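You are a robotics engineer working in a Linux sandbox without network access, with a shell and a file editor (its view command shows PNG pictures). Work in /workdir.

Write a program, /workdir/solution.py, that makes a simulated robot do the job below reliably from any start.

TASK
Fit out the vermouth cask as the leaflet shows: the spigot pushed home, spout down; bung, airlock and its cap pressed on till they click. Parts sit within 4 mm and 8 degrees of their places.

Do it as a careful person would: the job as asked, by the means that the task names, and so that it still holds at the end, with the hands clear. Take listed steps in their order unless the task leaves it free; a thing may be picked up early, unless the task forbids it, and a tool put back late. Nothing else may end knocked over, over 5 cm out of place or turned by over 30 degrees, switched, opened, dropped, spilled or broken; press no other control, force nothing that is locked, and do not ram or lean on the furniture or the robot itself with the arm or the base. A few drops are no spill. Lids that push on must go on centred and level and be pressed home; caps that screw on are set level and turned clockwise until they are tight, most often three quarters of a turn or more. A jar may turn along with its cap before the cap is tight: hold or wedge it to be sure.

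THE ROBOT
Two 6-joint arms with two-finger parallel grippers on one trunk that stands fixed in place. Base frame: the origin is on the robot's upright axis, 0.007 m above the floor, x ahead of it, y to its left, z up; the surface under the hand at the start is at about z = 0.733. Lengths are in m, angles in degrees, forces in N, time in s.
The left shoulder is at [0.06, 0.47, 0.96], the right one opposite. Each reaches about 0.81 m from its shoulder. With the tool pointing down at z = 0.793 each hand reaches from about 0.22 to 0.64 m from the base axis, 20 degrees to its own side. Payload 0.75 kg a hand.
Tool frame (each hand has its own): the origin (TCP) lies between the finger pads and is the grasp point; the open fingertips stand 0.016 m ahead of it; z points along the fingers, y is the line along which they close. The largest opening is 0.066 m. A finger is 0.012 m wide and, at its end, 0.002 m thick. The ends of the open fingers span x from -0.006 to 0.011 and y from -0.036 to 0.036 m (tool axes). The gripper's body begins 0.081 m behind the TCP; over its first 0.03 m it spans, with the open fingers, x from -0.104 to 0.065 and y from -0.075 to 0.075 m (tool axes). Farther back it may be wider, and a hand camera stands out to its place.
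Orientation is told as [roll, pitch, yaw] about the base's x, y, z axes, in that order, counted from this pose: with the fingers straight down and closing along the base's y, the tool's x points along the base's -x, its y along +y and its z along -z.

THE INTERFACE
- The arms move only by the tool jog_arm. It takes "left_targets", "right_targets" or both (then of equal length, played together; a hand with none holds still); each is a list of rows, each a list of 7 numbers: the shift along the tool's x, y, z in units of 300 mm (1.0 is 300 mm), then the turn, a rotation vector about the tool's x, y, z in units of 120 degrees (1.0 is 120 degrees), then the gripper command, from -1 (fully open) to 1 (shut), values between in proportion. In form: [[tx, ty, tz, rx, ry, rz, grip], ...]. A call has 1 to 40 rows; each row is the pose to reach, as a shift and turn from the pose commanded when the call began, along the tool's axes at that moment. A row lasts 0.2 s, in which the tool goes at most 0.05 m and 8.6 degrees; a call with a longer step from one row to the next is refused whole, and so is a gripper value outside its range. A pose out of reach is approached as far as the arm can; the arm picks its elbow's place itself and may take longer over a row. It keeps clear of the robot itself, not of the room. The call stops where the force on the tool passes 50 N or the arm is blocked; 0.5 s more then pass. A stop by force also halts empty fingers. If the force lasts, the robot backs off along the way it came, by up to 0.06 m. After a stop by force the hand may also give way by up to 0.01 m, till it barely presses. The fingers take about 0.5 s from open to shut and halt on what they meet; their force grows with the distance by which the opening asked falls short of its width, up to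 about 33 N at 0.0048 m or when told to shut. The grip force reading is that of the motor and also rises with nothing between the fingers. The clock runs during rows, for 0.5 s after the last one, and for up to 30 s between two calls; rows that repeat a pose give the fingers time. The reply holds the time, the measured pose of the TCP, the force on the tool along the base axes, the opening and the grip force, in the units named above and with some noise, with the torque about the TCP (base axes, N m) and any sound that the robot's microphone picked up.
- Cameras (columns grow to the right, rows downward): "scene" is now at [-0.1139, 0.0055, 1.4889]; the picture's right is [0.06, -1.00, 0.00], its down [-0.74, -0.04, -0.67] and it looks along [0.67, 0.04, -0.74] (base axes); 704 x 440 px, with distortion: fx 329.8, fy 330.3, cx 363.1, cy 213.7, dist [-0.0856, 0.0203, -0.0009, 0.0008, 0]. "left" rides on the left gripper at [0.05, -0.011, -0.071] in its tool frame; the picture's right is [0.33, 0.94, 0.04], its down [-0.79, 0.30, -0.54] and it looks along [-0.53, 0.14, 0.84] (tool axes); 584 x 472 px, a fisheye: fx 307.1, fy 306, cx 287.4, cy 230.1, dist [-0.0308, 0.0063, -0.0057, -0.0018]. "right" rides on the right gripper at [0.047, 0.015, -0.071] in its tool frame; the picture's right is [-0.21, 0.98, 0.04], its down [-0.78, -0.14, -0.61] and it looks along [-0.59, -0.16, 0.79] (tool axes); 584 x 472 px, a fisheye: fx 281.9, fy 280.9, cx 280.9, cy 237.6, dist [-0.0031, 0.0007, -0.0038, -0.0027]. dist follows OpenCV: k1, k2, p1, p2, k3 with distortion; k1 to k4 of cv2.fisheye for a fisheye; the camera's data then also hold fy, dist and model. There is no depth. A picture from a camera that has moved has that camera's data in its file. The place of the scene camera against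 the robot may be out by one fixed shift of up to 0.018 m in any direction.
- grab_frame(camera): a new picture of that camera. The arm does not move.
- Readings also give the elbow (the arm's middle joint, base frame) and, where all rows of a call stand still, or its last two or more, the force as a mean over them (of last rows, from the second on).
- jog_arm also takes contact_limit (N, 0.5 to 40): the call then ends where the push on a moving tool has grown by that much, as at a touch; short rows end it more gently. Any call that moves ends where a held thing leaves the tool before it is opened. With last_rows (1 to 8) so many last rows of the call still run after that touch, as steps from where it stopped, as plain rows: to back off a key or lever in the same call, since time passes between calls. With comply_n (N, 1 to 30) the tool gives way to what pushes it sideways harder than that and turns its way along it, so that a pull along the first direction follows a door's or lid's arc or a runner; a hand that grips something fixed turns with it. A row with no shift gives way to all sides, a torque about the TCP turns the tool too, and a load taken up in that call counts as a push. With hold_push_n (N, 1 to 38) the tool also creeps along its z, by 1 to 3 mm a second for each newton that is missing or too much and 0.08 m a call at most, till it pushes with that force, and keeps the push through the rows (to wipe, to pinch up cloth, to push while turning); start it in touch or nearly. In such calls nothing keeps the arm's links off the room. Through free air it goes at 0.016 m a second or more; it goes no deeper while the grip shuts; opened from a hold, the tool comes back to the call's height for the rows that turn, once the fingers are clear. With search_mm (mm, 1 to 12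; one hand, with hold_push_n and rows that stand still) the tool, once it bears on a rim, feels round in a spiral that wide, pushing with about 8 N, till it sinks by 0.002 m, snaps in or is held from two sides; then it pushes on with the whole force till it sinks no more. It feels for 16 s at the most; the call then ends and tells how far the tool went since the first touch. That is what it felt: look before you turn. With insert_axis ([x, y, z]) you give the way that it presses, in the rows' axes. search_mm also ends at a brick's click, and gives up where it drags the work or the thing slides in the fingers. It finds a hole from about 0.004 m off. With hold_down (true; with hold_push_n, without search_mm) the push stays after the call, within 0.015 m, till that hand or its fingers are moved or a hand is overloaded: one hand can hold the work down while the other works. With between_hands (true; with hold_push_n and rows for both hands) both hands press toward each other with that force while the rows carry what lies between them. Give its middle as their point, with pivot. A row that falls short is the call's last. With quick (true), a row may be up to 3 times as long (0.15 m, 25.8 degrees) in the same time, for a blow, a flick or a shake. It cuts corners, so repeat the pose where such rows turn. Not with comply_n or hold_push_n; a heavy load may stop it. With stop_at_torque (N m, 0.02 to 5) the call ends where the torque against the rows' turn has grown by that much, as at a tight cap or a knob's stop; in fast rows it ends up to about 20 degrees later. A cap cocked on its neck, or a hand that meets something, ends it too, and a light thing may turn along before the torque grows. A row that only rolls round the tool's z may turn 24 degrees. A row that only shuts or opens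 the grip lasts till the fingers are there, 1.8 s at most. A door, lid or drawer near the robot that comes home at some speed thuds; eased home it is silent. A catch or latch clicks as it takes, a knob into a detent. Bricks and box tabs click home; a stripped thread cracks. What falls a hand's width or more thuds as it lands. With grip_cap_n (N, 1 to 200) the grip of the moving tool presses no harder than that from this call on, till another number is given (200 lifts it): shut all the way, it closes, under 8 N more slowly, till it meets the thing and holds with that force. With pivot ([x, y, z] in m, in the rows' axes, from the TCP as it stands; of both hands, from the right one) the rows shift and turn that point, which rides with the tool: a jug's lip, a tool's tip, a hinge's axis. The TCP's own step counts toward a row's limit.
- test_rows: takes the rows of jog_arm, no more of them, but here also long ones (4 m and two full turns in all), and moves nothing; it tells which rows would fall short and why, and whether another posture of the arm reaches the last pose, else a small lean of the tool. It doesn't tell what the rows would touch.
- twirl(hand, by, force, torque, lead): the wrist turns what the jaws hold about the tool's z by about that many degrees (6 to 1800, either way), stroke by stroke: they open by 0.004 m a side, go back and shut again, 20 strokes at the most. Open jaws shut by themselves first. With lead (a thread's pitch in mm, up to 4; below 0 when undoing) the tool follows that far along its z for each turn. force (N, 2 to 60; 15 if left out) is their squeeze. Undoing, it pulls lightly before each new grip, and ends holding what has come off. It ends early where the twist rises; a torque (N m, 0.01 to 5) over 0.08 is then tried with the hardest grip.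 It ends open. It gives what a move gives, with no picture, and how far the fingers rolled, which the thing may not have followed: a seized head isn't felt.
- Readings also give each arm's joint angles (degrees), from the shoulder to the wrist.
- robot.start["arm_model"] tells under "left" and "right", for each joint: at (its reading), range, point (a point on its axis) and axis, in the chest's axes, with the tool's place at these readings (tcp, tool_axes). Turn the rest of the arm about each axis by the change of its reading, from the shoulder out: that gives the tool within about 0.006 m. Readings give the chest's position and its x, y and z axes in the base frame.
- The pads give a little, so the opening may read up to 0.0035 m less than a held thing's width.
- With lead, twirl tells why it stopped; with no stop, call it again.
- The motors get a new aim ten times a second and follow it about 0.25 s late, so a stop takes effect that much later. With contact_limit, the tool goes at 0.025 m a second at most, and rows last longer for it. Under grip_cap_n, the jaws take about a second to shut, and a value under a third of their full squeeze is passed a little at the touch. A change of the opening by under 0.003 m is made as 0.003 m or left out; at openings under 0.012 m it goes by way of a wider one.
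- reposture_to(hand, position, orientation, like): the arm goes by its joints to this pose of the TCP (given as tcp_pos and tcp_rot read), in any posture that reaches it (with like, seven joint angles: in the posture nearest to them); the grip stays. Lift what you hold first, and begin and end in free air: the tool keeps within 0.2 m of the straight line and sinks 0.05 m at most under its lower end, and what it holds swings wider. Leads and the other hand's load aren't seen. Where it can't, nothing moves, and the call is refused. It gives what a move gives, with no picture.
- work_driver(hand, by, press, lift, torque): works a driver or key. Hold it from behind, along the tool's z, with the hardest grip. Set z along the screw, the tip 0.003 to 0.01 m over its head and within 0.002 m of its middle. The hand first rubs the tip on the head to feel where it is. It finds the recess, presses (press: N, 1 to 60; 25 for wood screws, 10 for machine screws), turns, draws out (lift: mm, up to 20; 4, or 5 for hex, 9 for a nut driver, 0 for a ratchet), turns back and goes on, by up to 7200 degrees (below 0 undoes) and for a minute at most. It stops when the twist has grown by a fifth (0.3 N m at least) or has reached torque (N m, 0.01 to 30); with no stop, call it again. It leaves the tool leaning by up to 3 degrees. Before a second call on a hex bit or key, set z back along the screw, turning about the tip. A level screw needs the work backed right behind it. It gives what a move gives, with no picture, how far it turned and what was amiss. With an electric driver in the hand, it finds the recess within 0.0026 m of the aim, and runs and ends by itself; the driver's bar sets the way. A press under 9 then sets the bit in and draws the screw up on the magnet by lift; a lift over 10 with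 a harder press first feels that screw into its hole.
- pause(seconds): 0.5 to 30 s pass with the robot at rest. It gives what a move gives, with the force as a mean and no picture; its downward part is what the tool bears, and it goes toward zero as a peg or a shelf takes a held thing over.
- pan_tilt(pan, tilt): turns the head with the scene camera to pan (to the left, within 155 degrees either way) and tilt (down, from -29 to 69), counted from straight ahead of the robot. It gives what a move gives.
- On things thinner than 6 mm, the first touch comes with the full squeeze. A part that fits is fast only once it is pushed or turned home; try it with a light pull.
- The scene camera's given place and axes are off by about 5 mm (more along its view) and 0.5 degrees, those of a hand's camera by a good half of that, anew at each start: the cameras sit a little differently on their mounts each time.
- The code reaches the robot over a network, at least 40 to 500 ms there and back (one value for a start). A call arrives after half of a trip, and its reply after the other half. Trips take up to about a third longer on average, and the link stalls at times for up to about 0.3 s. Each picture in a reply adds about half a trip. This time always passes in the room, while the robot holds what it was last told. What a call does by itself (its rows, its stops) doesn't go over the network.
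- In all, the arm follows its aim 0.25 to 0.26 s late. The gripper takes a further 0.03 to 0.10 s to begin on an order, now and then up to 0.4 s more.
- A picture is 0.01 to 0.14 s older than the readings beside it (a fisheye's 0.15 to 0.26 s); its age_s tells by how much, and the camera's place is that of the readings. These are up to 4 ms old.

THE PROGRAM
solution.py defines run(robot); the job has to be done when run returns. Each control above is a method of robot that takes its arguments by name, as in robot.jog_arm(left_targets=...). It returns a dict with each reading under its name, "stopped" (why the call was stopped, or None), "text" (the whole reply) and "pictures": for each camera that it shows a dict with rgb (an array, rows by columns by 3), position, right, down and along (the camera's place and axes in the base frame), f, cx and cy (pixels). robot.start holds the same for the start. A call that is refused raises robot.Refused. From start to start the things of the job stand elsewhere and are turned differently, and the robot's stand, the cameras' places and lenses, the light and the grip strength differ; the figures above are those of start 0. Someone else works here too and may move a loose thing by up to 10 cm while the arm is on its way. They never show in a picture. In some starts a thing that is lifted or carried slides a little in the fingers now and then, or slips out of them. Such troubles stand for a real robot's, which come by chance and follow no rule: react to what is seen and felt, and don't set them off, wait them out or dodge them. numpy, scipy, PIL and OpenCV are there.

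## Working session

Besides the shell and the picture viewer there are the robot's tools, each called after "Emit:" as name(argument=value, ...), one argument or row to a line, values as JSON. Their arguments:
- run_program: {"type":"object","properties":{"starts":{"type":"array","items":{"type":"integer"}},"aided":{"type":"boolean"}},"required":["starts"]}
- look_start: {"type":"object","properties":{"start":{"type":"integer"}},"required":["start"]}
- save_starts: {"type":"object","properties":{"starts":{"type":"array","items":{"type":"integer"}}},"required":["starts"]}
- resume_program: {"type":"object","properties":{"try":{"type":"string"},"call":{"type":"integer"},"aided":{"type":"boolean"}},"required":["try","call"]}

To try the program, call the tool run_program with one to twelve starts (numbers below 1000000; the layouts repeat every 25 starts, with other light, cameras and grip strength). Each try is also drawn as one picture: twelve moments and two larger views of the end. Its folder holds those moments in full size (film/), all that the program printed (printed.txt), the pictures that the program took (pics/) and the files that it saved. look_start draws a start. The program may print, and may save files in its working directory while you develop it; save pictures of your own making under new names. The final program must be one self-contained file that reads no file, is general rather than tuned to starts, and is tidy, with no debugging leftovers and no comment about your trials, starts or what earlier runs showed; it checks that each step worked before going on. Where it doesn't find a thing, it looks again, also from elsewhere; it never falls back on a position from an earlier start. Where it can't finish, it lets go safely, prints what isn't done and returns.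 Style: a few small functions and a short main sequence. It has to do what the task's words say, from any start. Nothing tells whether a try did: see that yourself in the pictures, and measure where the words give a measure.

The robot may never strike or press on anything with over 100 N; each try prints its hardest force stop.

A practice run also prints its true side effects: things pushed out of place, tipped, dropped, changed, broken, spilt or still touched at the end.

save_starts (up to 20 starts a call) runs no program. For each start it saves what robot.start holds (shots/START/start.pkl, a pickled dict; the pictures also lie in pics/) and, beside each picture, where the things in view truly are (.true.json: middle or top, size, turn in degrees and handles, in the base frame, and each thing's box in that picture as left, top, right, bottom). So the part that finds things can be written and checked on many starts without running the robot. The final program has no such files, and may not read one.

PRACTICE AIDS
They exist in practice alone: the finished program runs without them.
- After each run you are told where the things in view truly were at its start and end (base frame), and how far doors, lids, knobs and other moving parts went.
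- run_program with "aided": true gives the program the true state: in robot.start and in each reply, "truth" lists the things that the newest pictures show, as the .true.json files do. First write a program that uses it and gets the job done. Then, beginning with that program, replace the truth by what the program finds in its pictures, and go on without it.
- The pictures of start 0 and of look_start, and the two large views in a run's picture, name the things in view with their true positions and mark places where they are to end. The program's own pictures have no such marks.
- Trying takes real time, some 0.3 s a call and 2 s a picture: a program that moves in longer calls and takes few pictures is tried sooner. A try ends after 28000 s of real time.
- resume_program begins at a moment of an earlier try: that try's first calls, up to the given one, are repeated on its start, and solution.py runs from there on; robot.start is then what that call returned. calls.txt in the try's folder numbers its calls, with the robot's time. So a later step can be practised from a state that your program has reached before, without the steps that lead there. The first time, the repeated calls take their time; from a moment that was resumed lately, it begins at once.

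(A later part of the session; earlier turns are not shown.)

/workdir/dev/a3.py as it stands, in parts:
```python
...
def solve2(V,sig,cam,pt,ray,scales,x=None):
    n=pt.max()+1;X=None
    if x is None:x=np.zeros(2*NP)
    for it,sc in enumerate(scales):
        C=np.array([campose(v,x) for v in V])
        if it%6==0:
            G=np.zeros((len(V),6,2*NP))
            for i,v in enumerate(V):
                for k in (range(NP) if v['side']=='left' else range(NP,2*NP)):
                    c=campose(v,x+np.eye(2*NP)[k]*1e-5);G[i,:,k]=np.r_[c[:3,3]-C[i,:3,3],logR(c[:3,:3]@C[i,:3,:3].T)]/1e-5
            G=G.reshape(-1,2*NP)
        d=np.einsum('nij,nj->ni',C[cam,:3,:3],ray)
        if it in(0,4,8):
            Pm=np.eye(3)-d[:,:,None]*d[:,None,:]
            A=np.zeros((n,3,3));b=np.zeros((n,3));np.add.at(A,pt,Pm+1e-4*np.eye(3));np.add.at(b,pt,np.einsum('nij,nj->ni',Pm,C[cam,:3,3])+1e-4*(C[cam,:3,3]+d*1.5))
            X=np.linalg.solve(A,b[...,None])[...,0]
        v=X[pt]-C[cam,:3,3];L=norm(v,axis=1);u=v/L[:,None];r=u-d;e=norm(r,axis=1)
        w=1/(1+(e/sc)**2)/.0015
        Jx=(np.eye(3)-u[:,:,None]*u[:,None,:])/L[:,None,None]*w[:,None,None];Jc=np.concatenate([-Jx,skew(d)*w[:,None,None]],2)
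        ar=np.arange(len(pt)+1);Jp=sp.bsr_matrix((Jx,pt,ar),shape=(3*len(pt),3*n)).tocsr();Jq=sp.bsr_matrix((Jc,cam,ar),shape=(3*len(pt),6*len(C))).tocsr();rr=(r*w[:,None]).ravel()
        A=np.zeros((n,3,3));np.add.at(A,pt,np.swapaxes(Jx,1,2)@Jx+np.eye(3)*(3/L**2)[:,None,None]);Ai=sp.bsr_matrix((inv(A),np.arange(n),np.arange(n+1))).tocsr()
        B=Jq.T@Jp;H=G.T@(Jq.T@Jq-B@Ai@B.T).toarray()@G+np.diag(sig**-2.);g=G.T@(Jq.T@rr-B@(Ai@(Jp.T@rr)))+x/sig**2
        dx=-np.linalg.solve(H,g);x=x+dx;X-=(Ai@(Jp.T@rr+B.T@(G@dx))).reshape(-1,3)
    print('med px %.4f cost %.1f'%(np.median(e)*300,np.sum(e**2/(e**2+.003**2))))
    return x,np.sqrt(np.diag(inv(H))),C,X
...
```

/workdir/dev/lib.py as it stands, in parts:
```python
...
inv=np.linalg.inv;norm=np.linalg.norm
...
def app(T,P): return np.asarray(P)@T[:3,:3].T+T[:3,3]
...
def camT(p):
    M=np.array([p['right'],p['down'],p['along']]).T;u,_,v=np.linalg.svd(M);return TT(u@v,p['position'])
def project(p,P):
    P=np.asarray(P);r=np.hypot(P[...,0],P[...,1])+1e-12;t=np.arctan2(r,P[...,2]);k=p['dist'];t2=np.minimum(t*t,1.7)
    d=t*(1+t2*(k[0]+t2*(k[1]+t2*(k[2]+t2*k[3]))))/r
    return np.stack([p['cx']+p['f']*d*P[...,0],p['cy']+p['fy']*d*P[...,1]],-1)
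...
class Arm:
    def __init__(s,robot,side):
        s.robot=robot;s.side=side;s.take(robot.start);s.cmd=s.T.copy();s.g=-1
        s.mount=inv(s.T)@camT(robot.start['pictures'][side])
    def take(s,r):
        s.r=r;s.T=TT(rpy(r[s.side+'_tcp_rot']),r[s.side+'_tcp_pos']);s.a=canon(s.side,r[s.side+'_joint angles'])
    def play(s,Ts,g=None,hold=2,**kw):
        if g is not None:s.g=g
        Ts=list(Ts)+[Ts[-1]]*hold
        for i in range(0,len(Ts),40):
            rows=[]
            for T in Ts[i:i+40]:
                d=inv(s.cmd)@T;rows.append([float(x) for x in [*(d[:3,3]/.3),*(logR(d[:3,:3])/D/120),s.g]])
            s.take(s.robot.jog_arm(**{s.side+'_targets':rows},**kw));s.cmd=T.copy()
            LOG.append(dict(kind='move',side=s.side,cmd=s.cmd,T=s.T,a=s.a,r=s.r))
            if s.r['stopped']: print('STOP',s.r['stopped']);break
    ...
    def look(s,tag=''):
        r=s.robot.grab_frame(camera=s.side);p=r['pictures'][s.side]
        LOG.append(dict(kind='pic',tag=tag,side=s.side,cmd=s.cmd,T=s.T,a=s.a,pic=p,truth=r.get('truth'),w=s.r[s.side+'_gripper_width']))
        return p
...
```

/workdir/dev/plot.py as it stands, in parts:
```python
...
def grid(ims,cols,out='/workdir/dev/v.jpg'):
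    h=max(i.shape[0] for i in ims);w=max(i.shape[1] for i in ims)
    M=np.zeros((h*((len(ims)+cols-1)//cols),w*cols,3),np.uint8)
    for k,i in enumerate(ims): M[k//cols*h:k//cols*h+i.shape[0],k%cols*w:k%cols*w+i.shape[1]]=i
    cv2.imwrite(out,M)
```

View /workdir/dev/v.jpg

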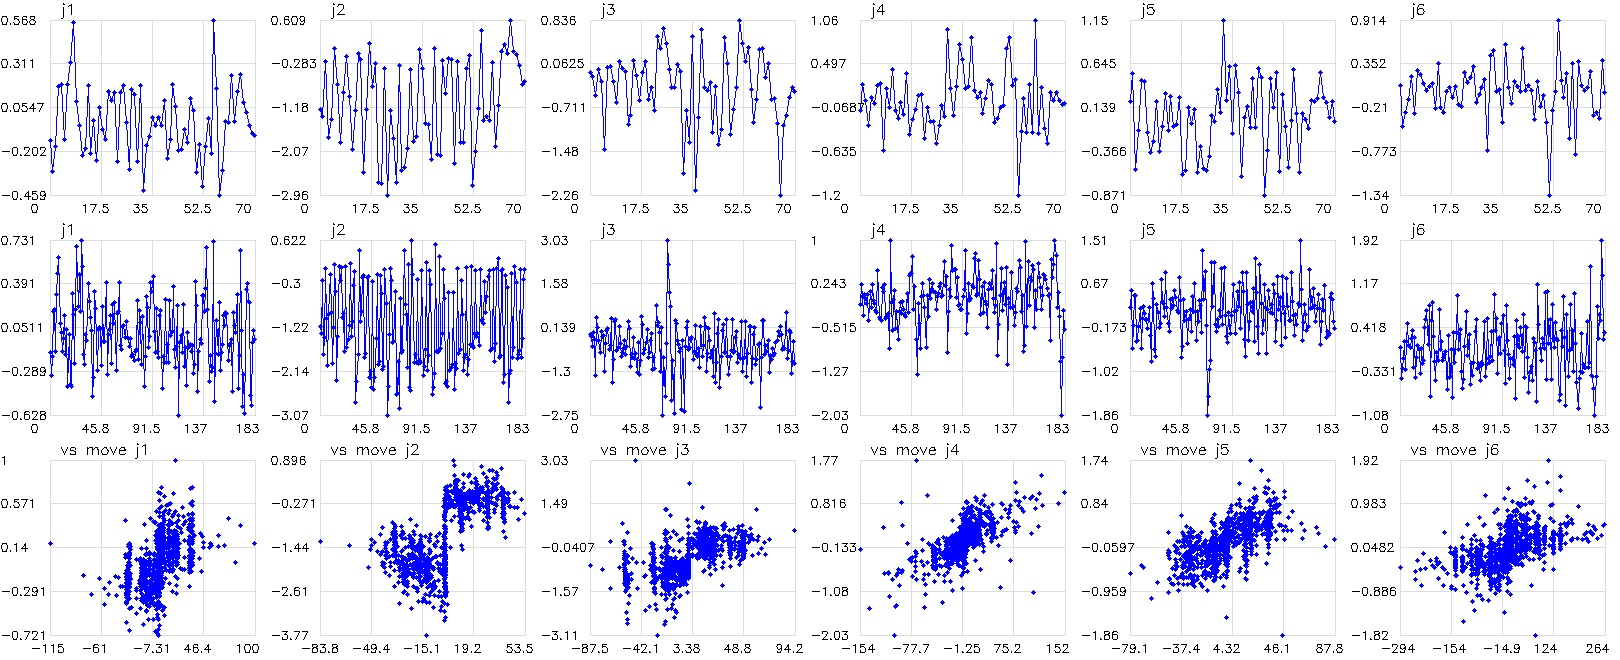

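```bash
mkdir -p /workdir/src; cd /workdir; cat > src/10_geometry.py <<'E'
"""Fit out the vermouth cask: drip cup, spigot, handle, bung, airlock, float and cap.

The hand cameras survey the table, which also calibrates both arms. Each part is then
found by its outline, carried (by way of the table where it must change hands or grip),
fitted and checked by sight. Lengths are in mm, angles in radians, forces in N; poses
are 4 x 4 matrices in the base frame unless their name says otherwise.
"""
from dataclasses import dataclass, field
from itertools import combinations, product

import cv2
import numpy as np
from numpy.linalg import inv, norm
from scipy import ndimage, sparse
from scipy.spatial import ConvexHull
from scipy.spatial.transform import Rotation

DEG = np.pi / 180
X, Y, Z = np.eye(3)


class Setback(Exception):
    """A step did not come out as planned."""


# ---------------------------------------------------------------------------- geometry

def pose(shift=(0, 0, 0), turn=(0, 0, 0)):
    """Rigid transforms from shifts and rotation vectors."""
    shift, turn = np.broadcast_arrays(np.asarray(shift, float), np.asarray(turn, float))
    out = np.tile(np.eye(4), shift.shape[:-1] + (1, 1))
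    matrices = Rotation.from_rotvec(turn.reshape(-1, 3).copy()).as_matrix()
    out[..., :3, :3] = matrices.reshape(turn.shape + (3,))
    out[..., :3, 3] = shift
    return out


def spin(axis, angles):
    return pose(turn=np.multiply.outer(angles, axis))


def twist(transform):
    """The shift and rotation vector of transforms, as six numbers each."""
    shift = transform[..., :3, 3]
    turn = Rotation.from_matrix(transform[..., :3, :3].reshape(-1, 3, 3)).as_rotvec()
    return np.concatenate([shift, turn.reshape(shift.shape)], -1)


def apply(transform, points):
    """Every one of the points under every one of the transforms."""
    points = np.asarray(points, float)
    if points.ndim == 1:
        return transform[..., :3, :3] @ points + transform[..., :3, 3]
    return points @ np.swapaxes(transform[..., :3, :3], -1, -2) + transform[..., None, :3, 3]


def unit(vectors):
    return vectors / (norm(vectors, axis=-1, keepdims=True) + 1e-12)


def skew(vectors):
    return np.cross(np.eye(3), vectors[..., None, :])


def glide(start, end, step):
    """Poses along the straight way from start to end, at most step apart."""
    way = twist(inv(start) @ end)
    count = int(max(norm(way[:3]), 150 * norm(way[3:])) / step) + 1
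    share = np.arange(1, count + 1)[:, None] / count
    return start @ pose(share * way[:3], share * way[3:])


E
cat > src/30_arm.py <<'E'
# -------------------------------------------------------------------------------- arms

JOINT_AXES = np.array([Z, Y, Y, Z, Y, Z])
LINKS = np.array([0 * Z, 0 * Z, 59.55 * X + 300 * Z, 300 * Z, 0 * Z, 199.7 * Z])
JOINT_RANGE = np.array([[-172, -100, 22, -172, -101, -172], [172, 66, 174, 172, 122, 172]]) * DEG
STIFFNESS = np.array([43, 265, 227, 78, 37, 10.4]) * 1e3
WEIGHTS = [(1, (40, 0, 204), 8), (2, (0, 0, 188), 7), (5, (-10, 0, -130), 9)]
FINGERS_DOWN = spin(Y, np.pi)
OPEN = 66


class Arm:
    """One arm, in its true joint angles: the readings plus the calibrated offsets."""

    def __init__(self, robot, side):
        self.robot, self.side = robot, side
        self.sign = 1 if side == 'left' else -1
        self.shoulder = np.array([60, 470 * self.sign, 960.])
        self.offset, self.heading, self.grip = np.zeros(6), np.zeros(6), OPEN
        self.read(robot.start)
        self.mount = inv(self.stated) @ camera_pose(robot.start['pictures'][side])
        self.reset_aim(self.joints)

    def frames(self, joints):
        """The frame after each joint; the last one is the tool's."""
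        frames = [pose(self.shoulder)]
        for index, (link, axis) in enumerate(zip(LINKS, JOINT_AXES)):
            frames.append(frames[-1] @ pose(link, joints[..., index, None] * axis))
        return frames[1:]

    def tool_at(self, joints):
        return self.frames(joints)[-1]

    def postures(self, tool):
        """Both elbow-up joint solutions for tool poses; NaN where out of reach."""
        upper, lower, hand = norm(LINKS[[2, 3, 5]], axis=1)
        crank = np.arctan2(LINKS[2, 0], LINKS[2, 2])
        x, y, z = np.moveaxis(apply(tool, -hand * Z) - self.shoulder, -1, 0)
        cosine = (x * x + y * y + z * z - upper ** 2 - lower ** 2) / (2 * upper * lower)
        bend, waist = np.arccos(np.clip(cosine, -1, 1)), np.arctan2(y, x)
        lean = np.arctan2(np.hypot(x, y), z) - np.arctan2(lower * np.sin(bend), upper + lower * cosine)
        wrist = spin(Y, -lean - bend) @ spin(Z, -waist) @ tool
        both = np.array([np.stack([waist, lean - crank, bend + crank,
                                   np.arctan2(flip * wrist[..., 1, 2], flip * wrist[..., 0, 2]),
                                   flip * np.arccos(np.clip(wrist[..., 2, 2], -1, 1)),
                                   np.arctan2(flip * wrist[..., 2, 1], -flip * wrist[..., 2, 0])], -1)
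                         for flip in (1, -1)])
        return np.where(np.abs(cosine)[..., None] < 1, both, np.nan)

    def solve(self, tools):
        """Joint angles along a run of tool poses that begins near the present posture."""
        path = [self.joints]
        for options in np.swapaxes(self.postures(np.asarray(tools)), 0, 1):
            if np.isnan(options).any():
                raise Setback('the way is out of reach')
            path.append(options[norm(options - path[-1], axis=1).argmin()])
        return np.array(path[1:])

    def torques(self, joints, link, point, force):
        """The joint torques of a force that acts at a point of a link."""
        frames = np.array(self.frames(joints))
        axes = np.einsum('nij,nj->ni', frames[:, :3, :3], JOINT_AXES)
        levers = apply(frames[link], point) - frames[:, :3, 3]
        return np.cross(axes, levers) @ force * (np.arange(6) <= link)

    def lag(self, joints):
        """How far the aim must lead each joint against weight and friction."""
        load = sum(self.torques(joints, link, point, -weight * Z) for link, point, weight in WEIGHTS) / 1e3
        friction = np.array([.15, .48, .35, .15, .2, .15]) + np.array([0, .08, 0, 0, 0, 0]) * np.abs(load)
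        sag = np.array([0, .22, 0, 0, 0, 0]) + np.array([0, .14, .1, .7, .5, 0]) * load
        return (self.heading * friction - sag) * DEG

    @property
    def joints(self):
        return self.reading + self.offset

    @property
    def tool(self):
        return self.tool_at(self.joints)

    def read(self, reply):
        turn = Rotation.from_euler('xyz', reply[self.side + '_tcp_rot'], degrees=True).as_rotvec()
        self.stated = pose(np.array(reply[self.side + '_tcp_pos']) * 1e3, turn) @ FINGERS_DOWN
        angles = np.array(reply[self.side + '_joint angles']) * DEG
        angles[::2] *= -self.sign
        self.reading = self.sharpen(np.delete(angles, 2), self.stated)
        self.width = reply[self.side + '_gripper_width'] * 1e3
        self.reply = reply

    def sharpen(self, joints, tool):
        """Refine rounded joint readings by the finer reading of the tool's pose."""
        here, scale = inv(self.tool_at(joints)), np.repeat([1, 1 / DEG], 3)
        slope = twist(here @ self.tool_at(joints + 1e-5 * np.eye(6))) * scale * 1e5
        return joints + np.linalg.solve(slope @ slope.T + np.eye(6) / DEG ** 2, slope @ (twist(here @ tool) * scale))

    def reset_aim(self, joints):
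        """Go to a posture by an absolute command, so that the commanded pose is known."""
        self.aim = joints - self.offset
        tool, like = self.tool_at(self.aim), np.insert(self.aim, 2, 0) / DEG
        like[::2] *= -self.sign
        turn = Rotation.from_matrix((tool @ FINGERS_DOWN)[:3, :3]).as_euler('xyz', degrees=True)
        self.read(self.robot.reposture_to(hand=self.side, position=(tool[:3, 3] / 1e3).tolist(),
                                          orientation=turn.tolist(), like=like.tolist()))

    def follow(self, path, forces=0 * Z, point=0 * Z, rest=2):
        """Move through joint postures, pushing with the given forces at a point of the tool."""
        aims, last = [self.aim], self.joints
        for joints, force in zip(path, np.broadcast_to(forces, (len(path), 3))):
            push = self.torques(joints, 5, point, force) / STIFFNESS
            self.heading = np.clip(self.heading + (joints - last) / (.15 * DEG), -1, 1)
            aims += self.steps(aims[-1], joints - self.offset + self.lag(joints) + push)
            last = joints
        self.play(aims[1:] + aims[-1:] * rest)

    def steps(self, start, end):
        """Aims from start to end, close enough together to be rows."""
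        for count in range(1, 200):
            aims = np.linspace(start, end, count + 1)
            tools = self.tool_at(aims)
            way = twist(inv(tools[:-1]) @ tools[1:])
            if norm(way[:, :3], axis=1).max() < 40 and norm(way[:, 3:], axis=1).max() < 8 * DEG \
                    and np.abs(end - start).max() < 10 * DEG * count:
                return list(aims[1:])

    def play(self, aims):
        for first in range(0, len(aims), 40):
            batch = np.array(aims[first:first + 40])
            rows = twist(inv(self.tool_at(self.aim)) @ self.tool_at(batch)) / np.repeat([300, 120 * DEG], 3)
            rows = np.c_[rows, np.full(len(rows), 1 - 2 * self.grip / OPEN)]
            self.read(self.robot.jog_arm(**{self.side + '_targets': rows.tolist()}))
            self.aim = batch[-1]
            if self.reply['stopped']:
                self.aim = self.reading
                raise Setback(f'the {self.side} arm was stopped: {self.reply["stopped"]}')

    def line(self, tool, step=15):
        self.follow(self.solve(glide(self.tool, tool, step)))

    def set_grip(self, width):
        self.grip = min(width, OPEN)
        self.play([self.aim] * 2)


def camera_pose(picture):
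    axes = np.array([picture['right'], picture['down'], picture['along']]).T
    return pose(np.array(picture['position']) * 1e3, Rotation.from_matrix(axes).as_rotvec())


E
cat > dev/x.py <<'E'
# dev helpers on top of src/*.py
import glob,pickle,sys,os,time
for _f in sorted(glob.glob('/workdir/src/*.py')): exec(compile(open(_f).read(),_f,'exec'))
np.set_printoptions(precision=1,suppress=True,linewidth=200)
LAY=pickle.load(open('/workdir/dev/layouts.pkl','rb'))
def lay_k(n):
    T=LAY[n%25]['truth'];return (sum(T['vermouth cask']['size'])+max(T['fittings block']['size']))*1e3/(278+144+196+170)
def lay_cask(t,k):
    return pose([t['centre'][0]*1e3,t['centre'][1]*1e3,t['foot_top_z'][0]*1e3],(t['yaw']+90)*DEG*Z)@pose(39*k*X)
def lay_arms(robot,n):
    A=[Arm(robot,s) for s in('left','right')];L=LAY[n%25]
    for a,x in zip(A,(L['x'][:12],L['x'][36:48])):
        M=L['M'][a.side].copy();M[:3,3]*=1e3;a.offset=x[:6].copy();a.mount=M@pose(x[6:9]*1e3,x[9:])
    return A
def extra(r): return [l for l in r['text'].split('\n') if not l.startswith(('left','right','chest','head','t:'))]
E
cat > solution.py <<'E'
import sys;sys.path.insert(0,'/workdir/dev')
from x import *
N=113
def run(robot):
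    for s in('left','right'): robot.start['pictures'].update(robot.grab_frame(camera=s)['pictures'])
    L,R=lay_arms(robot,N);k=lay_k(N);C=lay_cask(LAY[N%25]['truth']['vermouth cask'],k);log=[]
    L.set_grip(0)
    def ramp(T,d,Fs):
        L.line(T,5);q=L.solve([T])[0];last=0
        for F in Fs:
            try: L.follow([q]*3,np.outer(np.linspace(last,F,4)[1:],d),np.array([2.5,0,16]),rest=3)
            except Setback as e: print(e);break
            last=F;r=L.reply;t=[t for t in robot.grab_frame(camera='left')['truth'] if t['name']=='vermouth cask'][0]
            print(F,r['left_mean force'],r['left_wrist_torque'],'dq',(L.joints-q)/DEG,'e',(L.aim-L.reading)/DEG,'dp',L.tool[:3,3]-T[:3,3],t['centre'],t['yaw'],extra(r))
        L.follow([q])
    def go(T,b=0): L.follow([L.postures(T)[b]])
    T=C@pose(k*np.array([-45,0,180]))@spin(Z,-50*DEG)@spin(Y,-40*DEG)@FINGERS_DOWN@pose([-2.5,0,-18])
    go(pose(100*Z)@T);L.line(pose(20*Z)@T);print(L.joints/DEG);ramp(T,-Z,[0,10,20,30,40]);L.line(pose(100*Z)@T)
    T=C@pose(k*np.array([-89,0,110]))@spin(Z,-15*DEG)@spin(Y,-55*DEG)@FINGERS_DOWN@pose([-2.5,0,-18])
    go(pose([-60,0,200])@T);L.line(pose([-60,0,0])@T);print(L.joints/DEG);ramp(T,C[:3,0],[0,5,10,15,20,30,40]);L.line(pose([-60,0,0])@T)
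E
```

```text
(no output)
```

Emit:
resume_program(
  try="011_start113",
  call=35,
  aided=true,
)

```text
start 113: the program ran to its end; ended at 113 s after 39 calls; force stops 0; side effects: none; picture: runs/012_start113/film.png
truly, at the start (base frame, m): vermouth cask middle [0.426, 0.184, 0.838], turned -95.0 degrees; wooden spigot middle [0.492, 0.355, 0.75], turned 78.0 degrees; spigot handle middle [0.559, -0.174, 0.757], turned 12.0 degrees; copper drip cup middle [0.25, 0.43, 0.75], turned -131.0 degrees; airlock float middle [0.614, 0.116, 0.763], turned -139.0 degrees; bored bung middle [0.441, 0.012, 0.75], turned -49.0 degrees; airlock body middle [0.452, -0.067, 0.756], turned 125.0 degrees; airlock cap middle [0.33, 0.02, 0.75], turned 37.0 degrees; fittings block middle [0.559, -0.051, 0.748], turned -78.0 degrees; tap rest middle [0.444, 0.432, 0.758], turned -85.0 degrees; leaflet middle [0.675, 0.387, 0.862], turned -77.0 degrees
truly, at the end (base frame, m): vermouth cask middle [0.463, 0.185, 0.838], turned -102.0 degrees; wooden spigot middle [0.492, 0.355, 0.75], turned 78.0 degrees; spigot handle middle [0.559, -0.174, 0.757], turned 12.0 degrees; copper drip cup middle [0.25, 0.43, 0.75], turned -131.0 degrees; bored bung middle [0.441, 0.012, 0.75], turned -49.0 degrees; airlock body middle [0.452, -0.067, 0.756], turned 125.0 degrees; airlock cap middle [0.33, 0.02, 0.75], turned 37.0 degrees; tap rest middle [0.444, 0.432, 0.758], turned -85.0 degrees; fittings block middle [0.559, -0.051, 0.748], turned -78.0 degrees; leaflet middle [0.675, 0.387, 0.862], turned -77.0 degrees
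[-31.8   1.7 117.7 -33.9  26.9  49.3]
0 [5.63, -2.99, -0.85] [-0.02, 0.22, -0.12] dq [-0.   0.2 -0.2  0.5 -0.1 -0.7] e [ 0.1 -1.3  0.2 -0.8 -0.2  0.7] dp [ 1.3  0.1 -0.6] [0.426, 0.184, 0.838] -95.0 []
10 [14.92, -6.69, 4.13] [-0.02, -0.01, 0.01] dq [ 0.2 -0.2  0.2  0.4  0.5 -0.3] e [-0.1 -0.7  0.7 -0.4  0.6  0.5] dp [-1.6  2.3 -1.2] [0.426, 0.184, 0.838] -95.0 []
20 [9.92, -2.94, 13.47] [-0.23, -0.61, 0.3] dq [ 0.4 -0.2  0.2  0.   0.7  0. ] e [-0.5  1.3  1.1  0.4  1.4  0.1] dp [-1.6  2.6 -1. ] [0.426, 0.184, 0.838] -95.0 []
30 [10.86, -2.86, 24.13] [-0.38, -0.74, 0.34] dq [ 0.5 -0.2  0.2  0.   1.2 -0.4] e [-0.7  3.1  1.9  0.7  2.2  0.6] dp [-2.   3.4 -0.9] [0.426, 0.184, 0.838] -95.0 []
40 [19.36, -8.8, 33.46] [-0.28, -1.16, 0.23] dq [ 0.7 -0.3  0.1 -0.1  1.6  0.1] e [-0.8  4.1  2.9  1.2  3.   0.1] dp [-2.4  3.9 -0.8] [0.426, 0.184, 0.838] -95.0 []
[ -68.3    9.   144.7  111.    41.  -149.8]
0 [-6.28, 8.3, 4.51] [0.0, 0.06, -0.11] dq [0.  0.1 0.1 0.  0.  0.1] e [ 0.1 -0.1 -0.7  0.1  0.   0. ] dp [-0.3  0.7 -0.8] [0.426, 0.184, 0.838] -95.0 []
5 [-6.62, 3.02, 0.56] [0.0, -0.03, -0.01] dq [ 1.6  0.1 -0.1  0.2  0.5 -0.1] e [ 0.3 -0.6 -0.8 -0.1  0.5  0.1] dp [9.  7.9 1.3] [0.426, 0.184, 0.838] -95.0 []
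10 [-7.68, -2.1, -5.24] [-0.01, 0.37, 0.0] dq [ 2.4  0.2 -0.2  0.1  1.4 -0.1] e [ 0.8 -1.5 -0.7 -0.1  0.7  0.2] dp [15.1 13.7  3.3] [0.431, 0.185, 0.838] -96.0 []
15 [-6.82, -2.43, -7.2] [0.05, 0.4, -0.23] dq [ 4.  -0.1 -0.2  0.1  2.6  0. ] e [ 0.9 -1.9 -0.6 -0.1  0.5  0.2] dp [25.1 23.4  8.6] [0.44, 0.186, 0.838] -97.0 []
20 [-8.14, 0.36, -6.37] [0.0, 0.28, -0.11] dq [ 5.9 -0.1 -0.3  0.2  3.3 -0.1] e [ 0.6 -1.4 -0.8 -0.1  0.8  0.3] dp [35.1 35.1 10.4] [0.447, 0.189, 0.838] -98.0 []
30 [-10.71, 3.15, -4.89] [-0.03, 0.42, -0.07] dq [ 9.5  0.  -0.6 -0.4  5.5  0.5] e [ 0.5 -1.3 -1.1  0.5  0.7 -0.2] dp [54.5 58.8 16.9] [0.46, 0.193, 0.838] -102.0 []
40 [-2.36, 0.55, -7.63] [-0.04, 0.37, -0.04] dq [13.1 -0.  -1.5  0.5  7.9 -0.1] e [ 0.2 -1.5 -0.8 -0.   0.4  0.1] dp [75.8 80.3 28.8] [0.464, 0.194, 0.838] -103.0 []
```

```bash
cd /workdir
cat > dev/b4.py <<'E'
from lib import *
from plot import *
import sys,warnings;warnings.simplefilter('ignore')
LAY=pickle.load(open('dev/layouts.pkl','rb'));ims=[]
for n in map(int,sys.argv[1:]):
    V=pickle.load(open(LAY[n]['dir']+'/V.pkl','rb'))[:16];z=LAY[n]['truth']['vermouth cask']['foot_top_z'][0]
    x,y=np.mgrid[.8:.1:-.002,.6:-.5:-.002];P=np.stack([x,y,0*x+z+.012],-1);S=[]
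    for v in V:
        Q=app(inv(v['C']),P);uv=project(v['pic'],Q).astype(np.float32);im=cv2.remap(v['pic']['rgb'],uv,None,cv2.INTER_LINEAR).astype(np.float32)
        im[(uv<3).any(-1)|(uv>[580,468]).any(-1)|(unit(Q)[...,2]<.55)]=np.nan;S.append(im)
    ims.append(np.nan_to_num(np.nanmedian(S,0))[...,::-1].astype(np.uint8))
grid(ims,3)
E
python3 dev/b4.py 0 1 2 3 4 5 6 7 9
```

```text
(no output)
```

View /workdir/dev/v.jpg

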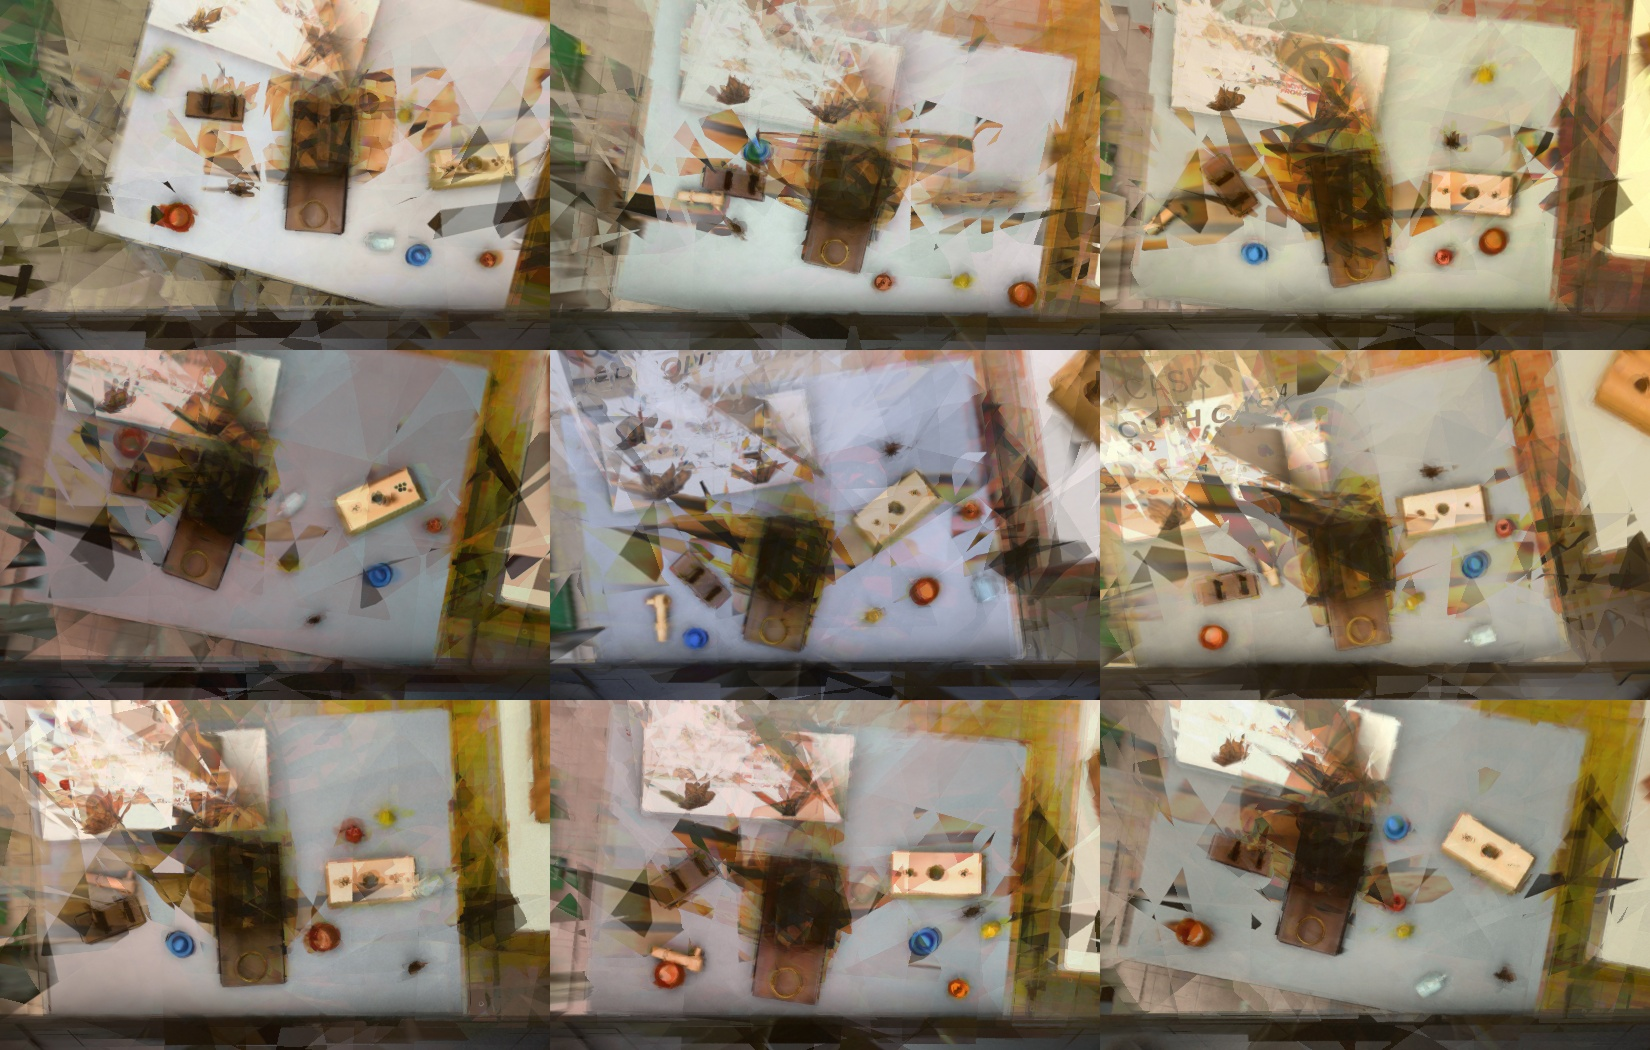

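```bash
cd /workdir; cat > src/20_shapes.py <<'E'
# ------------------------------------------------------------------------------ shapes

def lathe(*profile, axis=Z, at=(0, 0, 0)):
    """Corners of a convex turned solid, from (radius, height) pairs."""
    around = apply(spin(axis, np.arange(24) * 15 * DEG), np.roll(axis, 1))
    return np.concatenate([radius * around + height * axis for radius, height in profile]) + at


def box(*spans):
    return np.array(list(product(*spans)), float)


class Shape:
    """A union of convex solids. Those given as clear do not hide what lies behind them."""

    def __init__(self, *solids, clear=()):
        self.corners = np.concatenate([*solids, *clear])
        self.middle = (self.corners.min(0) + self.corners.max(0)) / 2
        self.radius = norm(self.corners - self.middle, axis=1).max()
        self.solids, edges = [], []
        for corners in (*solids, *clear):
            hull, middle = ConvexHull(corners), corners.mean(0)
            radius = norm(corners - middle, axis=1).max()
            self.solids.append((middle, radius, np.unique(hull.equations.round(4), axis=0)))
            for face, corner in np.argwhere(hull.neighbors > np.arange(len(hull.neighbors))[:, None]):
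                normals = hull.equations[[face, hull.neighbors[face, corner]], :3]
                start, end = corners[np.delete(hull.simplices[face], corner)]
                if normals[0] @ normals[1] < .9999:
                    count = int(norm(end - start) / max(3, radius / 9)) + 1
                    edges += [(start + (end - start) * (k + .5) / count, unit(end - start), *normals)
                              for k in range(count)]
        self.opaque, self.edges = self.solids[:len(solids)], np.swapaxes(edges, 0, 1)


@dataclass(eq=False)
class Thing:
    name: str
    shape: Shape
    pose: np.ndarray
    scale: float = 1

    def place(self, points):
        return apply(self.pose, np.asarray(points) * self.scale)

    def local(self, points):
        return apply(inv(self.pose), points) / self.scale

    @property
    def middle(self):
        return self.place(self.shape.middle)

    def distance(self, points, far=60):
        """How far points lie outside the thing, up to far."""
        points = self.local(points)
        out = np.full(points.shape[:-1], float(far))
        close = norm(points - self.shape.middle, axis=-1) < self.shape.radius + far
        points, gaps = points[close], out[close]
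        for middle, radius, planes in self.shape.solids:
            near = norm(points - middle, axis=1) - radius < gaps
            gaps[near] = np.minimum(gaps[near], (planes[:, :3] @ points[near].T + planes[:, 3:]).max(0) * self.scale)
        out[close] = gaps
        return out

    def hides(self, eye, points, margin):
        """Which of the points the thing, grown by margin, hides from the eye."""
        eye = self.local(eye)
        rays, hidden = self.local(points) - eye, np.zeros(len(points), bool)
        directions = unit(rays)
        for middle, radius, planes in self.shape.opaque:
            near = ~hidden & (norm(middle - eye) ** 2 - (directions @ (middle - eye)) ** 2 < (radius + margin) ** 2)
            if near.any():
                rate = planes[:, :3] @ rays[near].T + 1e-9
                share = (margin - planes[:, :3] @ eye - planes[:, 3])[:, None] / rate
                hidden[near] = np.where(rate < 0, share, 0).max(0) < np.where(rate > 0, share, 1).min(0)
        return hidden

    def outline(self, eye):
        """Points and directions of the edges that show from the eye."""
        points, along, first, second = self.shape.edges
        to_eye = unit(self.local(eye) - points)
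        facing = np.sort([(first * to_eye).sum(1), (second * to_eye).sum(1)], axis=0)
        shown = (facing[1] > 0) & ((facing[0] < 0) | ((first * second).sum(1) < .85))
        shown[shown] = ~self.hides(eye, self.place(points[shown]), -.15)
        return self.place(points[shown]), along[shown] @ self.pose[:3, :3].T


E
cat > src/40_vision.py <<'E'
# ------------------------------------------------------------------------------ vision

class View:
    """A picture from a hand camera."""

    def __init__(self, arm, picture):
        self.arm, self.picture, self.stated = arm, picture, camera_pose(picture)
        self.reading, self.width = arm.reading, arm.width
        self.locate()

    def camera_for(self, offset, mount_error):
        stated_tool, tool = self.arm.tool_at(np.array([self.reading, self.reading + offset]))
        return tool @ inv(stated_tool) @ self.stated @ pose(mount_error[:3], mount_error[3:])

    def locate(self):
        """Work out from the arm's calibration where the camera and the fingers were."""
        self.camera = self.camera_for(self.arm.offset, self.arm.mount_error)
        self.eye, self.tool = self.camera[:3, 3], self.camera @ inv(self.arm.mount)
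        self.screens = [Thing('finger', shape, self.tool @ pose(side * self.width / 2 * Y))
                        for side, shape in FINGERS.items()]

    def bend(self, angles):
        return np.polyval([*self.picture['dist'][::-1], 1], np.minimum(angles ** 2, 1.7))

    def project(self, points):
        x, y, z = np.moveaxis(apply(inv(self.camera), points), -1, 0)
        off_axis, lens = np.hypot(x, y) + 1e-9, self.picture
        angles = np.arctan2(off_axis, z)
        stretch = angles * self.bend(angles) / off_axis
        return np.stack([lens['cx'] + lens['f'] * stretch * x, lens['cy'] + lens['fy'] * stretch * y], -1)

    def rays(self, pixels):
        """Directions, in the camera's axes, in which pixels look."""
        lens = self.picture
        flat = (pixels - [lens['cx'], lens['cy']]) / [lens['f'], lens['fy']]
        angles = bent = norm(flat, axis=1, keepdims=True)
        for _ in range(10):
            angles = bent / self.bend(angles)
        return np.c_[np.sin(angles) * unit(flat), np.cos(angles)]

    def sees(self, points, screens=(), margin=1.5):
        """Which points are in the picture, and behind neither the fingers nor the screens."""
        half = np.array(self.picture['rgb'].shape[1::-1]) / 2
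        spread = np.abs(self.project(points) - half)
        seen = (spread < half - 4).all(1) & (norm(spread, axis=1) < .82 * norm(half))
        for thing in (*self.screens, *screens):
            seen[seen] = ~thing.hides(self.eye, points[seen], margin)
        return seen


def sample(image, pixels):
    """Values of an image at a two-dimensional array of pixels."""
    return cv2.remap(image, pixels.astype(np.float32), None, cv2.INTER_LINEAR, borderMode=cv2.BORDER_REPLICATE)


SCAN = np.arange(-16, 17)


def scan_edges(thing, view, screens, axes):
    """Contrast across the thing's expected edges, and how these move with its pose and scale."""
    points, along = thing.outline(view.eye)
    seen = view.sees(points, screens)
    if seen.sum() < 8:
        return np.zeros((0, len(SCAN))), np.zeros((0, 7))
    points, along = points[seen], along[seen]
    pixels = view.project(points)
    slope = (view.project(points[:, None] + .1 * np.eye(3)) - pixels[:, None]) * 10
    tangent = unit(np.einsum('ni,nij->nj', along, slope))
    normal = tangent[:, ::-1] * [1, -1]
    line = pixels[:, None] + SCAN[:, None] * normal[:, None]
    image = view.picture['rgb'].astype(np.float32)
    strip = np.array([sample(image, line + aside * tangent[:, None]) for aside in (-1.5, 0, 1.5)])
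    across = norm(np.gradient(strip.mean(0), axis=1), axis=2)
    aslant = norm(strip[2] - strip[0], axis=2) / 3
    contrast = across ** 3 / (across ** 2 + (2 * aslant) ** 2 + 1e-3) / (3 + .03 * strip.mean((0, 2, 3))[:, None])
    push, lever = np.einsum('nij,nj->ni', slope, normal), points - axes[:3, 3]
    return contrast, np.c_[push @ axes[:3, :3], np.cross(lever, push) @ axes[:3, :3], (lever * push).sum(1)]


def fit(thing, views, screens, freedom, axes=None, windows=(8, 5, 3, 1.5)):
    """Move a thing onto the edges in the views; returns the share of its outline that is met.

    freedom is how far it may be off: shifts and turns (degrees) in the given axes, then scale."""
    axes = pose(thing.pose[:3, 3]) if axes is None else axes
    doubt = np.resize([*freedom, 0], 7) * [1, 1, 1, DEG, DEG, DEG, 1] + 1e-7
    screens, total = [other for other in screens if other.name != thing.name], np.zeros(7)
    for window in windows:
        contrast, slope = map(np.concatenate, zip(*[scan_edges(thing, view, screens, axes) for view in views]))
        if len(contrast) < 20:
            return 0
        before, here, after = contrast[:, :-2], contrast[:, 1:-1], contrast[:, 2:]
        strength = here ** 2 / (1 + here ** 2) * here ** .25 * (here >= np.maximum(before, after))
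        places = SCAN[1:-1] + np.clip((after - before) / (4 * here - 2 * (before + after) + 1e-6), -.5, .5)
        step, rows = np.zeros(7), np.arange(len(contrast))
        for _ in range(6):
            likely = strength / (1 + ((places - (slope @ step)[:, None]) / window) ** 2) ** 2
            best = likely.argmax(1)
            weighted = slope.T * likely[rows, best] / (3 * window ** 2)
            step = np.linalg.solve(weighted @ slope + np.diag(doubt ** -2),
                                   weighted @ places[rows, best] - total / doubt ** 2)
        total += step
        thing.pose = axes @ pose(step[:3], step[3:6]) @ inv(axes) @ thing.pose
        thing.scale *= 1 + step[6]
    return ((here > 1) & (strength > 0) & (np.abs(places - (slope @ step)[:, None]) < 1.5)).any(1).mean()


E
python3 - <<'E'
import re
s=open('/workdir/src/30_arm.py').read()
s=s.replace("""        self.offset, self.heading, self.grip = np.zeros(6), np.zeros(6), OPEN
        self.read(robot.start)
        self.mount = inv(self.stated) @ camera_pose(robot.start['pictures'][side])
""","""        self.offset, self.mount_error, self.heading = np.zeros((3, 6))
        self.grip = OPEN
        self.read(robot.start)
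        self.stated_mount = inv(self.stated) @ camera_pose(robot.start['pictures'][side])
""").replace("""    def read(self, reply):""","""    @property
    def mount(self):
        return self.stated_mount @ pose(self.mount_error[:3], self.mount_error[3:])

    def read(self, reply):""").replace("OPEN = 66\n","""OPEN = 66
FINGER = np.r_[box((0, 5), (0, 2), [16.5]), box((-24, 29), (3, 27), [-32]), box((-18, 23), (5, 24), [-70])]
FINGERS = {side: Shape(FINGER * [1, side, 1]) for side in (1, -1)}
""")
open('/workdir/src/30_arm.py','w').write(s)
s=open('/workdir/dev/x.py').read()
s=s.replace("M=L['M'][a.side].copy();M[:3,3]*=1e3;a.offset=x[:6].copy();a.mount=M@pose(x[6:9]*1e3,x[9:])","a.offset=x[:6].copy();a.mount_error=np.r_[x[6:9]*1e3,x[9:]]")
s+='''
from plot import grid,panel
def old_views(d,calibrated=True):
    V=pickle.load(open('/workdir/'+d+'/V.pkl','rb'));A={};out=[]
    for v in V:
        s=v['side']
        if s not in A:
            a=A[s]=Arm.__new__(Arm);a.side=s;a.sign=1 if s=='left' else -1;a.shoulder=np.array([60,470*a.sign,960.]);x=(v['x'][:12] if s=='left' else v['x'][36:48])*calibrated
            a.offset=x[:6].copy();a.mount_error=np.r_[x[6:9]*1e3,x[9:]];a.stated_mount=v['M'].copy();a.stated_mount[:3,3]*=1e3;a.held=None;a.grip=66
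        a=A[s];a.reading=v['q'];a.width=v['w']*1e3;w=View(a,v['pic']);w.tag=v['tag'];w.truth={t['name']:t for t in v['truth'] or []};w.other=v.get('other');out.append(w)
    return out
def crop(view,c,half,n=300,things=(),screens=(),gamma=.75,dots=True):
    z=unit(c-view.eye);x=unit(np.cross(z,Z+1e-3*X));y=np.cross(z,x);g=np.linspace(-half,half,n)
    im=cv2.remap(view.picture['rgb'],view.project(c+g[None,:,None]*x+g[:,None,None]*y).astype(np.float32),None,cv2.INTER_CUBIC)[...,::-1]
    im=(255*(im/255.)**gamma).astype(np.uint8).copy()
    for t in things:
        P,_=t.outline(view.eye)
        if t.name!='finger': P=P[view.sees(P,[s for s in screens if s.name!=t.name])]
        r=P-view.eye;r=r[r@z>0];r=r/(r@z)[:,None]*norm(c-view.eye)
        for u,v in (np.c_[r@x,r@y]+half)/(2*half)*(n-1):
            if 0<=u<n-1 and 0<=v<n-1: im[int(v):int(v)+2,int(u):int(u)+2]=(0,255,0)
    return im
'''
open('/workdir/dev/x.py','w').write(s)
E
cat > dev/b5.py <<'E'
from x import *
ims=[]
for d in('runs/008_start20','runs/008_start13'):
    V=old_views(d);n=int(d.split('start')[1]);k=lay_k(n);C=lay_cask(LAY[n]['truth']['vermouth cask'],k)
    print([(i,v.tag) for i,v in enumerate(V)][16:])
    ims+=[crop(v,apply(C,k*np.array([-95,0,75])),110,400) for v in V if v.tag=='face'][:2]+[crop(v,apply(C,k*np.array([0,0,196])),40,400) for v in V if v.tag=='top'][:1]+[crop(v,apply(C,k*np.array([-40,0,80])),150,400) for v in V if v.tag=='cask'][-1:]
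grid(ims,4)
E
python3 dev/b5.py
```

```text
[(16, 'top'), (17, 'top'), (18, 'top'), (19, 'face'), (20, 'face'), (21, 'face'), (22, 'cask'), (23, 'cask'), (24, 'cask'), (25, 'cask'), (26, 'cask'), (27, 'hand'), (28, 'hand'), (29, 'hand'), (30, 'hand'), (31, 'hand'), (32, 'hand')]
[(16, 'top'), (17, 'top'), (18, 'top'), (19, 'face'), (20, 'face'), (21, 'face'), (22, 'cask'), (23, 'cask'), (24, 'cask'), (25, 'cask'), (26, 'cask'), (27, 'hand'), (28, 'hand'), (29, 'hand'), (30, 'hand'), (31, 'hand'), (32, 'hand')]
```

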